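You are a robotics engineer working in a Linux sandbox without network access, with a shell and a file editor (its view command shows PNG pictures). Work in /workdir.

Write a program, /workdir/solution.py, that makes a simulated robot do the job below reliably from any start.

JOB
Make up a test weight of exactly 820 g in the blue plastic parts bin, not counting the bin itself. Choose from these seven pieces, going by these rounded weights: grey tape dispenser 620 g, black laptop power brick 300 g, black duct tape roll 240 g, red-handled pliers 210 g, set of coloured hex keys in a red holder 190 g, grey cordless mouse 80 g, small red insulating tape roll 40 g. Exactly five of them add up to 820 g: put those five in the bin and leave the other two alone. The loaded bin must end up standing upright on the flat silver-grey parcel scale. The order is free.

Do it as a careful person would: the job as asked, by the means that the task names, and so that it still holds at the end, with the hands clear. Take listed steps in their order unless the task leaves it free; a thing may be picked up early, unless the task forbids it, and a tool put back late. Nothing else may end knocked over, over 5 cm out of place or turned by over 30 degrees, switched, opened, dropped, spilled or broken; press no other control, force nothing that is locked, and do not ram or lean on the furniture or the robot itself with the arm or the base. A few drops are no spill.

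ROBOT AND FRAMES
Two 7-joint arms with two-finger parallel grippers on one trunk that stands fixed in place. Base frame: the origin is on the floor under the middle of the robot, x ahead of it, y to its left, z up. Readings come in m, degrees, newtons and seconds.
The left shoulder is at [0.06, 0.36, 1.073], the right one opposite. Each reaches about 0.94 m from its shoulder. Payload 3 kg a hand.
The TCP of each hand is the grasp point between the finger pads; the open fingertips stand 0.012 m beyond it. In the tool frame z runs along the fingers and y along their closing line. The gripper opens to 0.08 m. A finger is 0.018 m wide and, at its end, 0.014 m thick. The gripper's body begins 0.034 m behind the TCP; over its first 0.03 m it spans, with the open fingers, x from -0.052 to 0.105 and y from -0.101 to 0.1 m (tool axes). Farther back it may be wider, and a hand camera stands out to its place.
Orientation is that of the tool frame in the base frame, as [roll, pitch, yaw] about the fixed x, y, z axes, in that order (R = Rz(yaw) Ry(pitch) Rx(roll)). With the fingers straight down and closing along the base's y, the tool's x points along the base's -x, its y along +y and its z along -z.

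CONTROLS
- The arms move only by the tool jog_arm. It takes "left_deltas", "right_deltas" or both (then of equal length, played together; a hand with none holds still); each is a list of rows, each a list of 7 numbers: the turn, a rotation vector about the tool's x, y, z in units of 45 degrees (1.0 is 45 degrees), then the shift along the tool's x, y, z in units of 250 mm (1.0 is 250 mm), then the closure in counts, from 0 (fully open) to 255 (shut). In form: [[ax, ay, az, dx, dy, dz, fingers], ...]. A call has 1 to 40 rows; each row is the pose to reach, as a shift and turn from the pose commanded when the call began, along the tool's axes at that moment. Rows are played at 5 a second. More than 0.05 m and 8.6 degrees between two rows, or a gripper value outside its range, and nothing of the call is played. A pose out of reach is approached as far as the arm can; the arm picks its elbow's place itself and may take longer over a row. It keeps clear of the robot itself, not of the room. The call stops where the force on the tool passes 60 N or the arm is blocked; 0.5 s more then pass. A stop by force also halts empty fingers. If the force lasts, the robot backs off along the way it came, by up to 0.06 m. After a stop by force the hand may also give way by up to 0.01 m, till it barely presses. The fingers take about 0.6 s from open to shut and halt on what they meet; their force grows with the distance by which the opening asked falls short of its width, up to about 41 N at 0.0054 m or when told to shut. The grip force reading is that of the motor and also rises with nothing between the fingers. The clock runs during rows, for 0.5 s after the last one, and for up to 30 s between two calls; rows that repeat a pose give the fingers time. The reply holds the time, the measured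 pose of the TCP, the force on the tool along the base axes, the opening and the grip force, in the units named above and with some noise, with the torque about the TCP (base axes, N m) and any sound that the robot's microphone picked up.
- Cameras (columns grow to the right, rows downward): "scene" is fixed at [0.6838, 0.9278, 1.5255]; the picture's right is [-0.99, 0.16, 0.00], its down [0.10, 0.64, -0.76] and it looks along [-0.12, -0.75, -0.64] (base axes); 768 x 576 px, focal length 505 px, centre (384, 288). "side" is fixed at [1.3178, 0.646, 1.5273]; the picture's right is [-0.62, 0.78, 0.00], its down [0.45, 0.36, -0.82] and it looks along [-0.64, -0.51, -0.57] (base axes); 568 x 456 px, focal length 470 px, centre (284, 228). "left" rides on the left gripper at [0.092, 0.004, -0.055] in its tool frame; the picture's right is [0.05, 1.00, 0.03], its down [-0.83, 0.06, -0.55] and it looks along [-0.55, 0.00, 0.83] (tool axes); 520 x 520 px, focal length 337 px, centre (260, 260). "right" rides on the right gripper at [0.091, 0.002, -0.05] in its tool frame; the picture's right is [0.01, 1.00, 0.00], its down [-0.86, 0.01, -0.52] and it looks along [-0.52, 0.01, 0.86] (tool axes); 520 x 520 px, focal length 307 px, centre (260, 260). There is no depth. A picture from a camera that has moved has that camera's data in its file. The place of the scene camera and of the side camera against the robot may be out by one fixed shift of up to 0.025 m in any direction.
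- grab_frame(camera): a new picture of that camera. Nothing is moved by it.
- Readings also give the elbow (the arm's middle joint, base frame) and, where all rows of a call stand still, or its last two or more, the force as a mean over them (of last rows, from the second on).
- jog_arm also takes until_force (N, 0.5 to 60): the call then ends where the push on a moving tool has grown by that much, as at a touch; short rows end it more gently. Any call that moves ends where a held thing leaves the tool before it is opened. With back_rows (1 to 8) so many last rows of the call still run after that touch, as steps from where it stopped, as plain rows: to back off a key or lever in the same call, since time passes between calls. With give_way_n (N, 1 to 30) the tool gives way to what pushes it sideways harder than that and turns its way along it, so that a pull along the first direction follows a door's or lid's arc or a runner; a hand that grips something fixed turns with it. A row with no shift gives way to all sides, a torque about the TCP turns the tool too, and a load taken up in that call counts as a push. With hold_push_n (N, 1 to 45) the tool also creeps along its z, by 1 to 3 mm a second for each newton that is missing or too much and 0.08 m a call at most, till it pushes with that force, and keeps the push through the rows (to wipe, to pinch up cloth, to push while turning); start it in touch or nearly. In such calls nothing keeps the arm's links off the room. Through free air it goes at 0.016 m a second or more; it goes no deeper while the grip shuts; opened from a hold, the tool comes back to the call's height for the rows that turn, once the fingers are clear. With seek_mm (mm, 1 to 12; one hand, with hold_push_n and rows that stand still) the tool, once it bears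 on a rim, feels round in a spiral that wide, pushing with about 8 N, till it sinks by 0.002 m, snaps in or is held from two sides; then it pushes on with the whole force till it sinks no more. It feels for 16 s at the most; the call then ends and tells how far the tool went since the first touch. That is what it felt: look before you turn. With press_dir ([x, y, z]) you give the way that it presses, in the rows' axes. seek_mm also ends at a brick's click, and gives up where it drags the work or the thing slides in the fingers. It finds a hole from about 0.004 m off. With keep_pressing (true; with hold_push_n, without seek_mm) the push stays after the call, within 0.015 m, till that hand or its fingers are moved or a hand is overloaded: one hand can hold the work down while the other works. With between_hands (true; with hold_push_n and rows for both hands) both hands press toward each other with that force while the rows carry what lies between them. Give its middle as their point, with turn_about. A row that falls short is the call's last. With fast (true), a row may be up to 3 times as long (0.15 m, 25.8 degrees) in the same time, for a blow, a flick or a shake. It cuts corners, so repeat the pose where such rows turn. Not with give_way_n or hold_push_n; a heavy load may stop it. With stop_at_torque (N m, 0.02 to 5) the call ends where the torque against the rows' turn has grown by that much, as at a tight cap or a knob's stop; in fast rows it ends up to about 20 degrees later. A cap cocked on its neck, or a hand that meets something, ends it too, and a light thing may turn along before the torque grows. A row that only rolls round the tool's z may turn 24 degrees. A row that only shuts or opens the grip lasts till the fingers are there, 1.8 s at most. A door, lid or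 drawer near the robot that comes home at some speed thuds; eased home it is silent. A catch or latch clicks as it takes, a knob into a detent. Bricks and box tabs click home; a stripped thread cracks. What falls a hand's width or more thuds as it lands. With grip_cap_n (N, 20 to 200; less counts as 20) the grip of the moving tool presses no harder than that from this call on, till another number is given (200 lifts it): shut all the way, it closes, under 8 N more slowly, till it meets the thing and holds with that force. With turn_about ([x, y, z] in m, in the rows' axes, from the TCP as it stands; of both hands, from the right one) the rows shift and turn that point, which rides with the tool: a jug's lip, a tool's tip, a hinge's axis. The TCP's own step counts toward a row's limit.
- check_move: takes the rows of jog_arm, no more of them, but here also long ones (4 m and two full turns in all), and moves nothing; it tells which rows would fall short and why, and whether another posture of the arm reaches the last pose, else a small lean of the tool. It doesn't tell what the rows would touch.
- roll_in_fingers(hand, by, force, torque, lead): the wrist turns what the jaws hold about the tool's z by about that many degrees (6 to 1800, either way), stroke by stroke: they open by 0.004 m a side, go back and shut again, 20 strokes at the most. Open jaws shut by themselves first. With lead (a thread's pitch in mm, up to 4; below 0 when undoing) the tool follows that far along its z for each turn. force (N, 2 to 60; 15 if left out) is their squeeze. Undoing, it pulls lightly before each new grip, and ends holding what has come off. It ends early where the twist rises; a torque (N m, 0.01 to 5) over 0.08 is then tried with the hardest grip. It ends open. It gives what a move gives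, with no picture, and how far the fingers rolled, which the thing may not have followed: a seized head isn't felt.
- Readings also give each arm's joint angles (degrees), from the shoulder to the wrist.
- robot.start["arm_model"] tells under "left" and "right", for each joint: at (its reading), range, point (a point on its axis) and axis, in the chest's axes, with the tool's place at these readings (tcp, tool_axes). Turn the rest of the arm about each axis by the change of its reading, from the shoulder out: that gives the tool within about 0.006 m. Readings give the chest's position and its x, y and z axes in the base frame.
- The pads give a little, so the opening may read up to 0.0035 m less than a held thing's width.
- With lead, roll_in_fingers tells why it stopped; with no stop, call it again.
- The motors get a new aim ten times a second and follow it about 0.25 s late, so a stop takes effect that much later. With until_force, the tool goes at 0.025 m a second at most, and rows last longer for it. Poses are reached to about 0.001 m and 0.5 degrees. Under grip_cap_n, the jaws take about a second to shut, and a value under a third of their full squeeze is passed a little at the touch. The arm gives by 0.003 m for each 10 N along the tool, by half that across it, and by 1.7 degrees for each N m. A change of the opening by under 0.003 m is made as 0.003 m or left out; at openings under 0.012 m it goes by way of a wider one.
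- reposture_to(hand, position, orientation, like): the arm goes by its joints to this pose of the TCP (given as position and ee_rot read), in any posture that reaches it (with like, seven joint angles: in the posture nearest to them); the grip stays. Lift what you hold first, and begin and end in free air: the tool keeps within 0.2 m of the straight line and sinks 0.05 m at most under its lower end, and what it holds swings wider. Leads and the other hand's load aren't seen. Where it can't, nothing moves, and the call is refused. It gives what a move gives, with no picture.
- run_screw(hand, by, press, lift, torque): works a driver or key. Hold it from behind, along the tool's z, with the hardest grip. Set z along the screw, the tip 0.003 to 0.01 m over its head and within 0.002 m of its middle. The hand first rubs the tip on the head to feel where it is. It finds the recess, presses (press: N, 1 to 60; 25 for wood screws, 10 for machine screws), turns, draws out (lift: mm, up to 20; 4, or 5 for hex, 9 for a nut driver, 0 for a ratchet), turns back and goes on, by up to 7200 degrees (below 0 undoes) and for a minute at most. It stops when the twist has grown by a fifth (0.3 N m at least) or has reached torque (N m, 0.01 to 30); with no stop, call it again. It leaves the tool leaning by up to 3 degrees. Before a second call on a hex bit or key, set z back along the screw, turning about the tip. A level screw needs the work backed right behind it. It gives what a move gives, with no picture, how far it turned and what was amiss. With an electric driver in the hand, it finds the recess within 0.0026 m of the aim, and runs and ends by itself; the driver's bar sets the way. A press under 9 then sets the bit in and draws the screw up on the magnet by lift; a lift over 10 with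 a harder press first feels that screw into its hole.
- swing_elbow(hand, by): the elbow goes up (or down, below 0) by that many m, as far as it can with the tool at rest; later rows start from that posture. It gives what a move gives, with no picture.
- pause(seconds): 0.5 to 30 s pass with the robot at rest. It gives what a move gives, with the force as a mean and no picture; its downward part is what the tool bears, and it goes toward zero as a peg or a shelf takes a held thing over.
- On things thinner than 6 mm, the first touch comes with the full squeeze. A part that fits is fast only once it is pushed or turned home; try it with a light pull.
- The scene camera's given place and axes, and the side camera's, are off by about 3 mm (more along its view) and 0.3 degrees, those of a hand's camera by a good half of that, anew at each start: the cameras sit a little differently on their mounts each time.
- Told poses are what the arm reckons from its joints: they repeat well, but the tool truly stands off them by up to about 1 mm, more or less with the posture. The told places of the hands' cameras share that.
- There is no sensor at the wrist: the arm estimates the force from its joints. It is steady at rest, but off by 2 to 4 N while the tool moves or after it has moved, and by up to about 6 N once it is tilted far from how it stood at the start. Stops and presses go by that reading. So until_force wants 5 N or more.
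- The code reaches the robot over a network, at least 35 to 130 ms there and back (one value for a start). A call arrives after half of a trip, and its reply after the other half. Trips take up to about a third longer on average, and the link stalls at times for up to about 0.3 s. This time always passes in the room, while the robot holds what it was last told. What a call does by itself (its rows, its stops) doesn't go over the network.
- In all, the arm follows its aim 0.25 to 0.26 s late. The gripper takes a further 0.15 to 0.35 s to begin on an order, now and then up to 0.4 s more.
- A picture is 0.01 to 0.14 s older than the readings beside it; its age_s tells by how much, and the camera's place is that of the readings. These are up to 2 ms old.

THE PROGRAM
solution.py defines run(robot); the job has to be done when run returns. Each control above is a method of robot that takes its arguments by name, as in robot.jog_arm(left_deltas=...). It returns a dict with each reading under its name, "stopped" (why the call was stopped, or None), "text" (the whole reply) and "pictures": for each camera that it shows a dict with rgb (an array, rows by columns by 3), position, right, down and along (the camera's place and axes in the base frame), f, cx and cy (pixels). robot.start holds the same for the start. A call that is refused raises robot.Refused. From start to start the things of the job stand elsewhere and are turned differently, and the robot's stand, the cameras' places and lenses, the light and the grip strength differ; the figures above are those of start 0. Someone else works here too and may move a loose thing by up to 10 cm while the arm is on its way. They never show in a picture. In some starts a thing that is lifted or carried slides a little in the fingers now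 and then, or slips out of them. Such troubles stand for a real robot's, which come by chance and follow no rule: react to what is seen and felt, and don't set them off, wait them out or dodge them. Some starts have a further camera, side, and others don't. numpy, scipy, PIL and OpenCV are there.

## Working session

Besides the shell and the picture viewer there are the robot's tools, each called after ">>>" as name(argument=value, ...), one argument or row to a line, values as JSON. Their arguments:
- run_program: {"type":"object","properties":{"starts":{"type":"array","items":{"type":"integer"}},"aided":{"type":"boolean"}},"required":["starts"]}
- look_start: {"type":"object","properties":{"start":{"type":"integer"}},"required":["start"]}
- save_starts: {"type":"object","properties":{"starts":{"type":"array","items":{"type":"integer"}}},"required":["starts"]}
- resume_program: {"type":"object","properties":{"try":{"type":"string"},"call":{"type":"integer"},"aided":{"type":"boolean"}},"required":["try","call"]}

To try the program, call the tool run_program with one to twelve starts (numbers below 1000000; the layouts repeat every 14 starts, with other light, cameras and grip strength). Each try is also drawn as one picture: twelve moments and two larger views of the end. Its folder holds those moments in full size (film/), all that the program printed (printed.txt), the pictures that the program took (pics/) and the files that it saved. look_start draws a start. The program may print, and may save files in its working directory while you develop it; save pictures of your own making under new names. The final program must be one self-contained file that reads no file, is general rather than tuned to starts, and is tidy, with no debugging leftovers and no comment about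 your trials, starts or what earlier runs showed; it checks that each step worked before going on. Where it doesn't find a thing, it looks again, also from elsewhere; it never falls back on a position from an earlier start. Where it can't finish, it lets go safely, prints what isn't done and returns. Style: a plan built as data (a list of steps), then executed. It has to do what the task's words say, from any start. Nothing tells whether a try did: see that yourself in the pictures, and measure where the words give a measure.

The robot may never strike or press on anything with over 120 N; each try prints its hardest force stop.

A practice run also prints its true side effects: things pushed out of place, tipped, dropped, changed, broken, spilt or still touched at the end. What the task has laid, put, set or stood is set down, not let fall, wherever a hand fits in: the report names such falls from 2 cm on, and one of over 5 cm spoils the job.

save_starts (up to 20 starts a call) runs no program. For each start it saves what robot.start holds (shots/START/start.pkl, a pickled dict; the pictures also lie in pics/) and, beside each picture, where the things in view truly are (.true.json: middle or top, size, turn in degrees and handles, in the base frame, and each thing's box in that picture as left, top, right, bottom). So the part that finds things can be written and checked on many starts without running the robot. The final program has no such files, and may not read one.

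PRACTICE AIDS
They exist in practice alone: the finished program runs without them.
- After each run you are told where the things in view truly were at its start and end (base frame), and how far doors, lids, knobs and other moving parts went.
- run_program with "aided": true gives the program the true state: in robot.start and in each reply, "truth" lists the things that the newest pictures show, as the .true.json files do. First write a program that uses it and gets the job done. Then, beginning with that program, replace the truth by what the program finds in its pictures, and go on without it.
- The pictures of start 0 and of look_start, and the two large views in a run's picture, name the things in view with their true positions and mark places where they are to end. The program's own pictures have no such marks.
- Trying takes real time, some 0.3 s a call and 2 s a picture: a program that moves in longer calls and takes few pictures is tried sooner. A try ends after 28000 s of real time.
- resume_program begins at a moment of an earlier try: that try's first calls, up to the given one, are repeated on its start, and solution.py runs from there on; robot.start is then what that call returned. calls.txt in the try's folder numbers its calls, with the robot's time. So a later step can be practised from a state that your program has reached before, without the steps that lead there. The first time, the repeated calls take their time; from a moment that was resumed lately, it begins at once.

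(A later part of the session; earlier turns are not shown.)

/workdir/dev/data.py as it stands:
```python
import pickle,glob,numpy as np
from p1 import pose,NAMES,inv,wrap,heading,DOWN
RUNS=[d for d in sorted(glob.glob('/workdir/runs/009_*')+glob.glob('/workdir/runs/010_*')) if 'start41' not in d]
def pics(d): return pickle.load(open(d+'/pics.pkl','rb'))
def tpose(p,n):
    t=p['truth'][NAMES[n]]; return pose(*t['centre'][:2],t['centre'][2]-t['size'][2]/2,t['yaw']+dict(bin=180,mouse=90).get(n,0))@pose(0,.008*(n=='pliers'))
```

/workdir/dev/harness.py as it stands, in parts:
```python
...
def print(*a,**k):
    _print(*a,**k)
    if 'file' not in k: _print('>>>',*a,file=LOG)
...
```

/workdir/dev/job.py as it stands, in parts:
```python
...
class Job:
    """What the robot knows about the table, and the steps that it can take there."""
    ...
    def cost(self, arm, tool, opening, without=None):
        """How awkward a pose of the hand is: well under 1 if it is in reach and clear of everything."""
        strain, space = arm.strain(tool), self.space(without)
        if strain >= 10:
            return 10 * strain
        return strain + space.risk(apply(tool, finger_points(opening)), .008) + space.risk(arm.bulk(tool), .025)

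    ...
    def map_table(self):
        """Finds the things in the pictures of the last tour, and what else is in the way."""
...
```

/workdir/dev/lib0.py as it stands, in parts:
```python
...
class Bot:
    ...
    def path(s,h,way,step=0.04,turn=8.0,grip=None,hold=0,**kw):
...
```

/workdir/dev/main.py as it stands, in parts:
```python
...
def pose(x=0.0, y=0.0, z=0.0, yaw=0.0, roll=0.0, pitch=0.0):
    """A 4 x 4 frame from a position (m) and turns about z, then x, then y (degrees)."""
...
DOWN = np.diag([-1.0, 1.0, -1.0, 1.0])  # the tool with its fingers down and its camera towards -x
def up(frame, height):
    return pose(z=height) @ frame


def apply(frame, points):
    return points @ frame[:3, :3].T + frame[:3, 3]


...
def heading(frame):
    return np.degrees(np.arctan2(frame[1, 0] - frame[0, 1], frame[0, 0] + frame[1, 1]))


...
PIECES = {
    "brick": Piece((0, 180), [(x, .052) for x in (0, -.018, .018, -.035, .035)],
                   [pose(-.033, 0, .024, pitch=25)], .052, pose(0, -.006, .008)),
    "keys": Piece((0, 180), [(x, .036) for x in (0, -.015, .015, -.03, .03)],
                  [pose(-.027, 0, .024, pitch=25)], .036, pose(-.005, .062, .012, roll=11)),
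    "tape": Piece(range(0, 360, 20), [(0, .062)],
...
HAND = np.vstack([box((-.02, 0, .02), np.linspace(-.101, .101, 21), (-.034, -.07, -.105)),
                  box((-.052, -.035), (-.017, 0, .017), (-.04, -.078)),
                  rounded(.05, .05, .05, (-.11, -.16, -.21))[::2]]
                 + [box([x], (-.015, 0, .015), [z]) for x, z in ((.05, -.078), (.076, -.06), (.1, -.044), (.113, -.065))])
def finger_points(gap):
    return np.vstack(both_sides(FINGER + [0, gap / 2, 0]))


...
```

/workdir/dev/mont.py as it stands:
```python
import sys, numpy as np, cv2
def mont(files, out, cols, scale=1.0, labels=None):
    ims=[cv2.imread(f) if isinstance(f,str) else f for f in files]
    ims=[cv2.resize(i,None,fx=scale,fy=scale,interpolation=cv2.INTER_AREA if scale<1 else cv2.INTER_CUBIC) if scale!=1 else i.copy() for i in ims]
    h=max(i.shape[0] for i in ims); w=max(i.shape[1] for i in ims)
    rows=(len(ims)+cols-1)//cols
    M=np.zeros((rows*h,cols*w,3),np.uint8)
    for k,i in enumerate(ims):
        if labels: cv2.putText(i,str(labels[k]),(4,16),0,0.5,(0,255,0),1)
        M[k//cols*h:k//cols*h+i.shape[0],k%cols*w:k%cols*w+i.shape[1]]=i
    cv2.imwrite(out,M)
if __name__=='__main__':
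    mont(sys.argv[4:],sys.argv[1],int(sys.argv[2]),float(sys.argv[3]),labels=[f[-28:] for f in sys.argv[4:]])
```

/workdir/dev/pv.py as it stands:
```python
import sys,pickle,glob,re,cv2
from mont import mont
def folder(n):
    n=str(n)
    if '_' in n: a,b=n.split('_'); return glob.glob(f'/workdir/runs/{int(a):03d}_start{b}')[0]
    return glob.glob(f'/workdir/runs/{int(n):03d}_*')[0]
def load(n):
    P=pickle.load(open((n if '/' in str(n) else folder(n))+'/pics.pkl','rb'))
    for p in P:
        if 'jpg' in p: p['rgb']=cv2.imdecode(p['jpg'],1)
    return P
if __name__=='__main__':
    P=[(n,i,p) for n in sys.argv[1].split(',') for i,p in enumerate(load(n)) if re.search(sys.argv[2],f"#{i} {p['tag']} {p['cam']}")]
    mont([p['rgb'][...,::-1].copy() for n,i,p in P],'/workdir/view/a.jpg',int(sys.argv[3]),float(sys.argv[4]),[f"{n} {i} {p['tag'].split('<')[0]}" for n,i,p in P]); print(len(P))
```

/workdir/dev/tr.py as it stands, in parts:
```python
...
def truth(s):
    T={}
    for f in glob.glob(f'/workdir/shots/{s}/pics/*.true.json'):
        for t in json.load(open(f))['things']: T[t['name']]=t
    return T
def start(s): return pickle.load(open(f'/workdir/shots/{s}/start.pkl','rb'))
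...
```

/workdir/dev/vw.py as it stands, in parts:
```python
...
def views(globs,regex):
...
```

```bash
cd /workdir; cat > dev/lg.sh <<'EOF'
#!/bin/bash
# lg.sh run start regex
grep -E "$3" /workdir/runs/$(printf %03d $1)_start$2/log.txt | grep -v tour | sed -E 's/<(look_at|inspect|set_down|pick|move_bin|load|approach)//g; s/np.float64//g; s/ +/ /g' | cut -c1-${4:-170}
EOF
chmod +x dev/lg.sh; dev/lg.sh 14 0 'mouse' | grep -v 'survey\|pic#.*look_at\|travel' | head -n 32; echo; dev/lg.sh 14 4 'keys' | grep -v 'survey\|pic#.*look_at\|travel' | head -n 16; echo;  dev/lg.sh 14 5 '## .* scale' | head -n 5;  dev/lg.sh 14 9 '## .* scale' | head -n 6
```

```text
 ## inspect mouse at [0.819 0.119 0.783] 132 err [-0.6 1.1 -0.7] 0 0.696
 ## grasp mouse 0.908 left [0. 0. 0.03] [180. 16. -15.] 0.073 (array([0.68, 0. ]), 90)
243 pic#88 l approach mouse true in tool [-16.7, -19.9, -66.5] yaw -178 tilt 0 at [0.82, 0.118, 0.802] 42.0
 ## hover mouse at [0.821 0.115 0.783] 132 err [ 0.9 -3. -0.7] -0 0.005 0.686 0.779
244 t520 l pick mouse [820.2, 119.3, 814.1] F [1.9, 0.1, 0.3] gap 0.0728 0.1 
245 t522 l pick mouse [821.0, 118.0, 821.5] F [0.0, -0.6, 1.4] gap 0.0 30.4 STOP stopped in row 1 (left hand): the held t
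246 pic#89 l pick mouse true in tool [9.6, 14.8, -28.3] yaw -173 tilt 0 at [0.848, 0.12, 0.802] 47.0
247 t524 l pick mouse [821.6, 117.8, 820.9] F [-0.2, -1.6, -0.8] gap 0.0728 0.1 
>>> put the mouse in the bin: the fingers missed the mouse
 ## inspect mouse at [0.849 0.122 0.783] 137 err [-0.3 1.3 -0.7] 1 0.672
 ## grasp mouse 1.782 left [0. 0. 0.029] [180. 16. -15.] 0.065 (array([0.68, 0. ]), 90)
286 pic#105 l approach mouse true in tool [-16.2, -20.5, -65.7] yaw -179 tilt 0 at [0.849, 0.121, 0.802] 46.0
 ## hover mouse at [0.853 0.118 0.783] 136 err [ 4.3 -3.3 -0.7] -0 0.008 0.698 0.745
287 t610 l pick mouse [848.8, 122.4, 812.4] F [0.1, 0.1, -0.8] gap 0.0648 0.1 
288 t611 l pick mouse [850.5, 121.3, 822.1] F [-0.8, 1.3, 3.7] gap 0.0 29.8 STOP stopped in row 1 (left hand): the force 
289 pic#106 l pick mouse true in tool [9.2, 12.0, -28.0] yaw -179 tilt 0 at [0.875, 0.124, 0.802] 47.0
290 t612 l pick mouse [850.4, 121.8, 821.3] F [0.7, 0.2, -0.6] gap 0.0652 0.1 
>>> put the mouse in the bin: the fingers missed the mouse
 ## inspect mouse at [0.876 0.127 0.783] 133 err [-0.1 2. -0.7] -1 0.521
 ## grasp mouse 101.976 left [0. 0. 0.03] [180. 16. -15.] 0.073 (array([0.68, 0. ]), 90)
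>>> put the mouse in the bin: the mouse cannot be reached
 ## inspect mouse at [0.876 0.127 0.783] 133 err [-0.2 1.9 -0.7] -1 0.528
 ## grasp mouse 10.776 left [0. 0. 0.029] [180. 16. -15.] 0.065 (array([0.68, 0. ]), 90)
361 pic#137 l approach mouse true in tool [-15.5, -20.6, -65.2] yaw -177 tilt 0 at [0.876, 0.125, 0.802] 44.0
 ## hover mouse at [0.88 0.122 0.783] 134 err [ 3.6 -2.7 -0.7] -0 0.006 0.601 0.658
362 t775 l pick mouse [875.9, 126.7, 830.4] F [0.5, 0.1, 2.8] gap 0.0648 0.2 STOP stopped in row 11 (left hand): the force
>>> put the mouse in the bin: the hand met something on its way down to the mouse

 ## inspect keys at [0.839 0.05 0.783] 76 err [-0.1 -0.8 0.1] 180 0.514
 ## grasp keys 2.992 left [0.015 0. 0.024] [180. 16. 0.] 0.044 (array([ 0.712, -0.096]), 90)
160 pic#56 l approach keys true in tool [15.0, -19.4, -68.0] yaw 0 tilt 0 at [0.839, 0.051, 0.797] -104.0
 ## hover keys at [0.839 0.051 0.783] 76 err [-0.3 0.3 0.1] 180 0.001 0.465 0.473
161 t354 l pick keys [842.8, 64.0, 828.5] F [0.1, -1.2, 0.0] gap 0.044 0.2 STOP stopped in row 11 (left hand): the force
>>> put the hex keys in the bin: the hand met something on its way down to the hex keys
 ## inspect keys at [0.839 0.05 0.783] 76 err [-1.1 -0.8 0.1] 180 0.506
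 ## grasp keys 2.991 left [0.015 0. 0.024] [180. 16. 0.] 0.044 (array([ 0.712, -0.096]), 90)
200 pic#72 l approach keys true in tool [13.0, -19.2, -67.4] yaw 0 tilt 0 at [0.84, 0.051, 0.797] -104.0
 ## hover keys at [0.839 0.051 0.783] 75 err [-0.7 0.2 0.1] 179 0.002 0.474 0.477
201 t443 l pick keys [842.5, 65.5, 807.2] F [-0.1, -0.8, 0.2] gap 0.044 0.0 
202 t445 l pick keys [842.3, 65.4, 809.6] F [0.2, -0.9, 1.4] gap 0.0383 31.8 
203 pic#73 l pick keys true in tool [15.2, -0.8, -11.9] yaw 0 tilt 4 at [0.841, 0.05, 0.798] -104.0
204 t447 l lift keys [842.4, 65.1, 837.6] F [0.6, -0.9, -0.7] gap 0.0222 0.1 STOP stopped in row 4 (left hand): the held t
>>> put the hex keys in the bin: the left arm stopped short (stopped in row 4 (left hand): the held thing left the tool; the commanded pose is now the measured one)
205 t448 l let_go<recover keys [842.3, 65.0, 837.6] F [0.6, -0.9, -0.8] gap 0.0341 0.1 

 ## survey scale at [ 0.734 -0.457 0.774] 8 err [ 0.2 -1.1 2. ] 0 0.562
 ## survey scale at [ 0.734 -0.457 0.772] 9 err [-0.2 -1.4 0.1] 1 0.571
 ## inspect scale at [ 0.733 -0.456 0.772] 9 err [-1.4 -0.2 0.1] 1 0.662
 ## inspect scale at [ 0.733 -0.456 0.772] -172 err [-0.9 -0.1 0.1] -180 0.782
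 ## survey scale at [ 0.733 -0.456 0.772] -172 err [-0.9 -0.1 0.1] -180 0.459
 ## survey scale at [ 0.733 -0.445 0.769] 102 err [ 0.3 0.2 -3. ] -0 0.682
 ## survey scale at [ 0.733 -0.443 0.771] 102 err [-0.4 1.9 -0.5] -0 0.683
 ## inspect scale at [ 0.732 -0.445 0.771] 102 err [-0.9 0.5 -0.5] -0 0.705
 ## inspect scale at [ 0.947 -0.646 0.771] 90 err [ 213.9 -201.2 -0.5] -12 0.238
 ## inspect scale at [ 0.732 -0.442 0.771] 102 err [-0.5 2.6 -0.5] 0 0.631
 ## inspect scale at [ 0.945 -0.645 0.771] 91 err [ 211.5 -199.9 -0.5] -11 0.255
```

```bash
cd /workdir/dev; python3 - <<'EOF'
from pv import *
import cv2
ims=[]
for r,n in (('14_4','keys'),('14_5','keys'),('14_0','mouse')):
    p=[p for p in load(r) if p['tag'].startswith('look_at') and p['tag'].endswith(n)][0]; ims.append(p['rgb'][...,::-1].copy())
for r in ('14_8','14_1','14_11'):
    p=[p for p in load(r) if 'check_bin' in p['tag']][-1]; ims.append(p['rgb'][...,::-1].copy())
mont(ims,'/workdir/view/a.jpg',3,.9)
EOF
./lg.sh 14 5 '## grasp'; ./lg.sh 14 8 '## (short|loaded|under)'; ./lg.sh 14 1 '## (short|loaded) (pl|mo)'; ./lg.sh 14 11 '## (short|loaded) (pl|mo)';  ./lg.sh 14 2 '## (short|loaded) (pl|mo)'
```

```text
 ## grasp bin 0.031 right [0.073 0. 0.105] [90. 0. 0.] 0.05 (array([ 0.735, -0.47 ]), -81)
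 ## grasp brick 0.313 left [0. 0. 0.015] [-0. 0. 0.] 0.068 (array([0.68 , 0.032]), -60)
 ## grasp brick 0.001 right [ 0.033 -0. 0.024] [180. 0. 25.] 0.068 None
 ## grasp brick 0.001 right [ 0.033 -0. 0.024] [180. 0. 25.] 0.068 None
 ## grasp brick 0.001 right [ 0.033 -0. 0.024] [180. 0. 25.] 0.068 None
 ## grasp keys 0.784 left [0. 0. 0.022] [180. 8. -15.] 0.052 (array([0.68 , 0.032]), 120)
 ## grasp keys 0.001 right [-0.027 0. 0.024] [-0. 0. 25.] 0.052 None
 ## grasp tape 0.0 right [0. 0. 0.018] [80. 0. 22.] 0.078 None
 ## grasp mouse 0.676 left [0. 0. 0.021] [180. 8. 0.] 0.065 (array([ 0.648, -0.032]), 90)
 ## grasp mouse 0.0 right [-0.004 0. 0.017] [-0. 0. 15.] 0.073 None
 ## grasp mouse 0.0 right [-0.004 0. 0.017] [-0. 0. 15.] 0.073 None
 ## grasp mouse 0.0 right [-0.004 0. 0.017] [-0. 0. 15.] 0.073 None
 ## grasp pliers 0.397 left [-0.005 0. 0.015] [180. 0. 0.] 0.062 (array([ 0.648, -0.096]), 150)
 ## grasp pliers 0.397 left [-0.005 0. 0.015] [180. 0. 0.] 0.062 (array([ 0.648, -0.096]), 150)
 ## grasp pliers 0.174 right [-0.066 0. 0.016] [180. 0. 30.] 0.07 None
 ## under bin at [ 0.745 -0.434 0.788] -90 err [-0.6 1.6 0. ] 0 0.003 0.514 0.77
 ## short brick -0.0
 ## loaded brick at [ 0.738 -0.435 0.792] 90 err [-0.1 -1. 0.5] -1 in bin [-1. -8. 18.] tilt 0 0.631
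 ## under bin at [ 0.744 -0.432 0.788] -90 err [-1.6 2.8 0. ] 0 0.005 0.476 0.47
 ## short keys -0.001
 ## loaded keys at [ 0.81 -0.441 0.796] 89 err [ 2.8 -0.3 4.5] 0 in bin [ 6. 61. 18.] tilt 0 0.549
 ## under bin at [ 0.746 -0.436 0.788] -89 err [ 0.3 -0.9 0. ] 1 0.001 0.69 0.768
 ## short tape 0.0
 ## loaded tape at [ 0.739 -0.449 0.821] 90 err [-0.5 -1. 1. ] -99 in bin [13. -6. 40.] tilt 0 0.83
 ## under bin at [ 0.746 -0.434 0.788] -89 err [0.3 1.3 0. ] 1 0.003 0.564 0.618
 ## short mouse 0.0
 ## loaded mouse at [ 0.738 -0.442 0.84 ] 95 err [-0.9 5.3 0.5] 180 in bin [12. -7. 68.] tilt 0 0.466
 ## under bin at [ 0.735 -0.437 0.788] -90 err [-10.7 -2. 0. ] 0 0.011 0.689 0.434
 ## short pliers 0.001
 ## loaded pliers at [ 0.702 -0.436 0.848] 180 err [-0.1 -0.7 0.2] -1 in bin [ -8. -44. 68.] tilt 45 0.448
 ## short mouse -0.0
 ## loaded mouse at [ 0.783 -0.381 0.856] 135 err [-3.4 5.4 1.2] -1 in bin [ 8. -5. 68.] tilt 0 0.426
 ## short pliers 0.001
 ## loaded pliers at [ 0.755 -0.398 0.865] -133 err [ 2.4 -8.9 24.9] -18 in bin [-21. -34. 43.] tilt 40 0.188
 ## short mouse -0.001
 ## loaded mouse at [ 0.737 -0.426 0.858] -45 err [-0.1 0.6 0.3] -178 in bin [-9. -6. 68.] tilt 0 0.583
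 ## short pliers 0.001
 ## loaded pliers at [ 0.717 -0.457 0.867] -141 err [-4. -3.3 10. ] -6 in bin [ -8. -37. 57.] tilt 38 0.205
 ## short mouse 0.0
 ## loaded mouse at [ 0.664 -0.476 0.845] 4 err [-3.1 -0.5 1.7] 0 in bin [11. -8. 68.] tilt 0 0.591
 ## short pliers -0.0
 ## loaded pliers at [ 0.672 -0.455 0.853] 89 err [-10.8 0.4 25.4] -15 in bin [-14. -28. 43.] tilt 24 0.341
```

View /workdir/view/a.jpg

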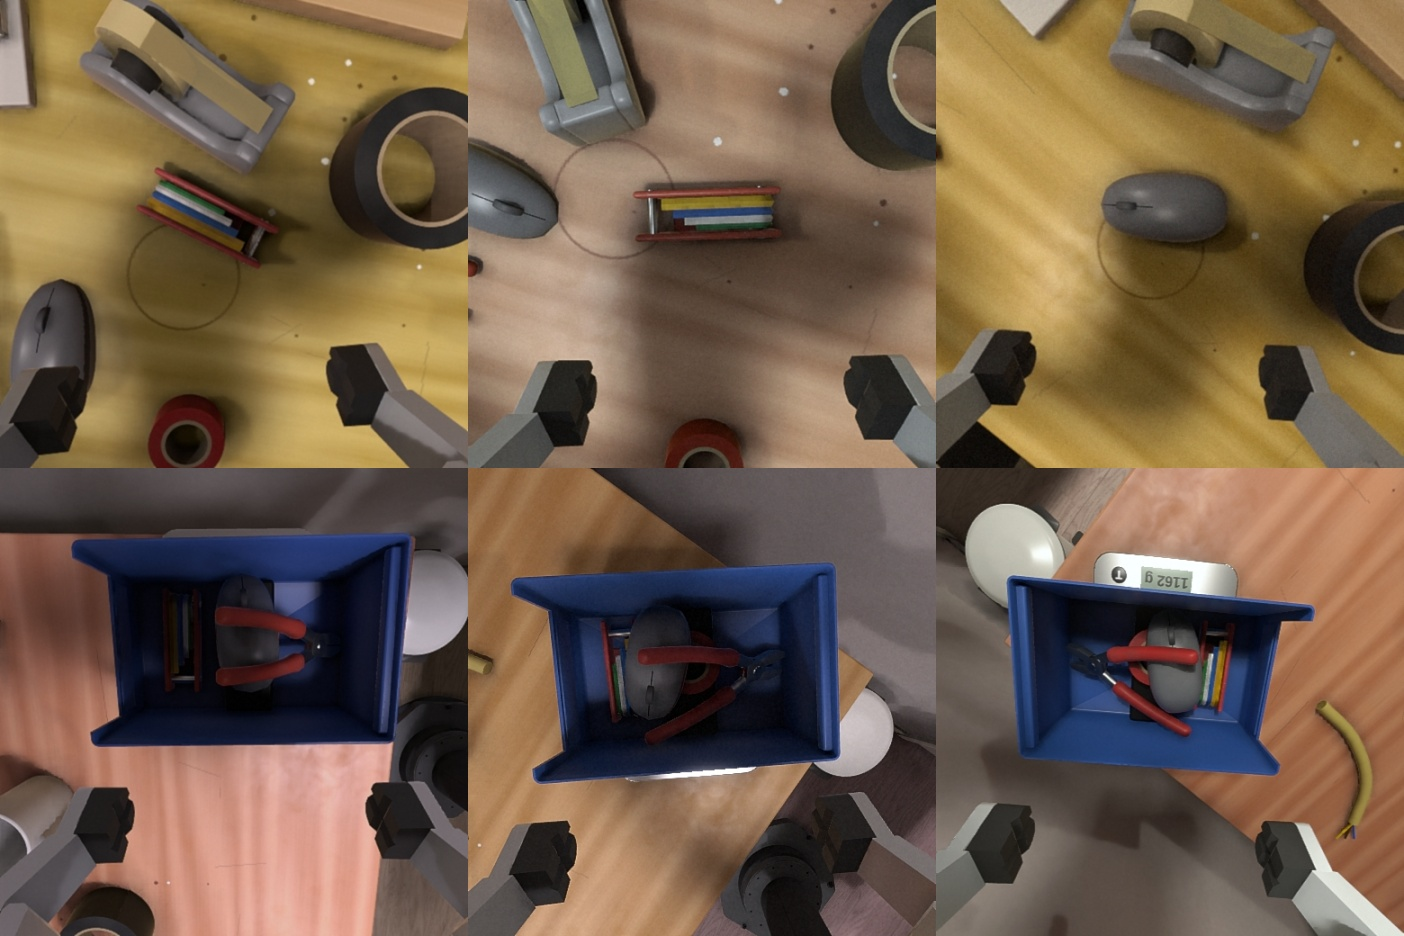

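```bash
cd /workdir/dev; cat > jb.py <<'EOF'
from vw import *
class R: pass
BY={0:'14_0',1:'14_1',2:'14_2',3:'13_3',4:'14_4',5:'14_5',6:'13_6',7:'13_7',8:'14_8',9:'14_9',10:'11_10',11:'14_11',12:'13_12',13:'12_41'}
def make(run,fresh=False):
    d=folder(run); r=R(); r.start=pickle.load(open('../shots/0/start.pkl','rb')); job=Job(r); job.loader=job.arms[1]; f=d+'/map.pkl'
    if fresh or not os.path.exists(f):
        V=list(views(d.split('/')[-1],r'^#(\d|1[0-3]) ')); truth={}
        for v in V: truth.update(v.p['truth'])
        job.views={job.arms[0]:V[:7],job.arms[1]:V[7:]}; job.ground=tpose(dict(truth=truth),'bin')[2,3]; job.map_table()
        pickle.dump((job.where,job.ground,job.table,job.clutter,truth),open(f,'wb'))
    job.where,job.ground,job.table,job.clutter,job.truth=pickle.load(open(f,'rb'))
    return job
EOF
cat > w6.py <<'EOF'
from jb import *
for L,run in BY.items():
    job=make(run); job.where.pop('bin')
    for name in ['brick','keys','mouse','tape','pliers']:
        piece=PIECES[name]; O=[]; job.spaces={}
        for turn,yaw,(x,width),roll,pitch,play in itertools.product(sorted({*piece.turns,180}),(0,12,-12,24,-24) if name!='tape' else [0],piece.pinches,(0,7,-7) if name in('brick','keys') else [0],(0,14,-14,22,-22,28,-28,38),(.016,.008)):
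            grip=pose(x,0,0,turn+yaw,roll,pitch)@DOWN; o=width/np.cos(np.radians(yaw))+.018*abs(np.tan(np.radians(yaw)))+play
            if o>.081: continue
            grip=up(grip,.003-apply(grip,finger_points(o))[:,2].min())
            if apply(grip,HAND)[:,2].min()<.006: continue
            bias=abs(roll)/30+abs(pitch)/200+5*abs(x)+10*(.016-play)+abs(yaw)/60
            O+=[(round(bias+c,2),round(c,2),arm.side,x,turn+yaw,roll,pitch,play) for arm in job.arms for c in [float(job.cost(arm,job.where[name]@grip,o,name))]]
        O.sort()
        if O[0][0]>.25: print(L,name,job.where[name][:2,3],round(heading(job.where[name])),O[:2])
        job.where.pop(name)
EOF
time python3 w6.py
```

```text
0 mouse [0.821 0.117] 133 [(0.76, 0.14, 'left', 0, 204, 0, -28, 0.008), (0.77, 0.1, 'left', 0, 24, 0, 38, 0.008)]
2 keys [0.818 0.077] 32 [(0.61, 0.07, 'left', -0.03, 168, 0, 38, 0.016), (0.65, 0.11, 'right', -0.03, 168, 0, 38, 0.016)]
4 keys [0.84  0.051] 76 [(2.34, 1.41, 'right', -0.03, -24, -7, -28, 0.016), (2.42, 1.41, 'right', -0.03, -24, -7, -28, 0.008)]
5 keys [ 0.808 -0.009] 108 [(0.64, 0.1, 'right', 0, -24, 0, -28, 0.016), (0.64, 0.1, 'right', 0, -12, -7, -22, 0.016)]
5 mouse [0.779 0.159] 80 [(0.44, 0.17, 'left', 0, 0, 0, 38, 0.008), (0.49, 0.14, 'left', 0, 192, 0, -14, 0.008)]
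6 keys [0.666 0.412] 26 [(0.29, 0.07, 'left', 0, 0, 0, -28, 0.008), (0.3, 0.16, 'left', 0, 0, 0, -28, 0.016)]
9 pliers [0.782 0.339] -113 [(0.57, 0.01, 'left', 0.045, -12, 0, 28, 0.016), (0.57, 0.03, 'left', 0.045, -12, 0, 22, 0.016)]
real	3m14.890s
user	3m12.719s
sys	0m1.192s
```

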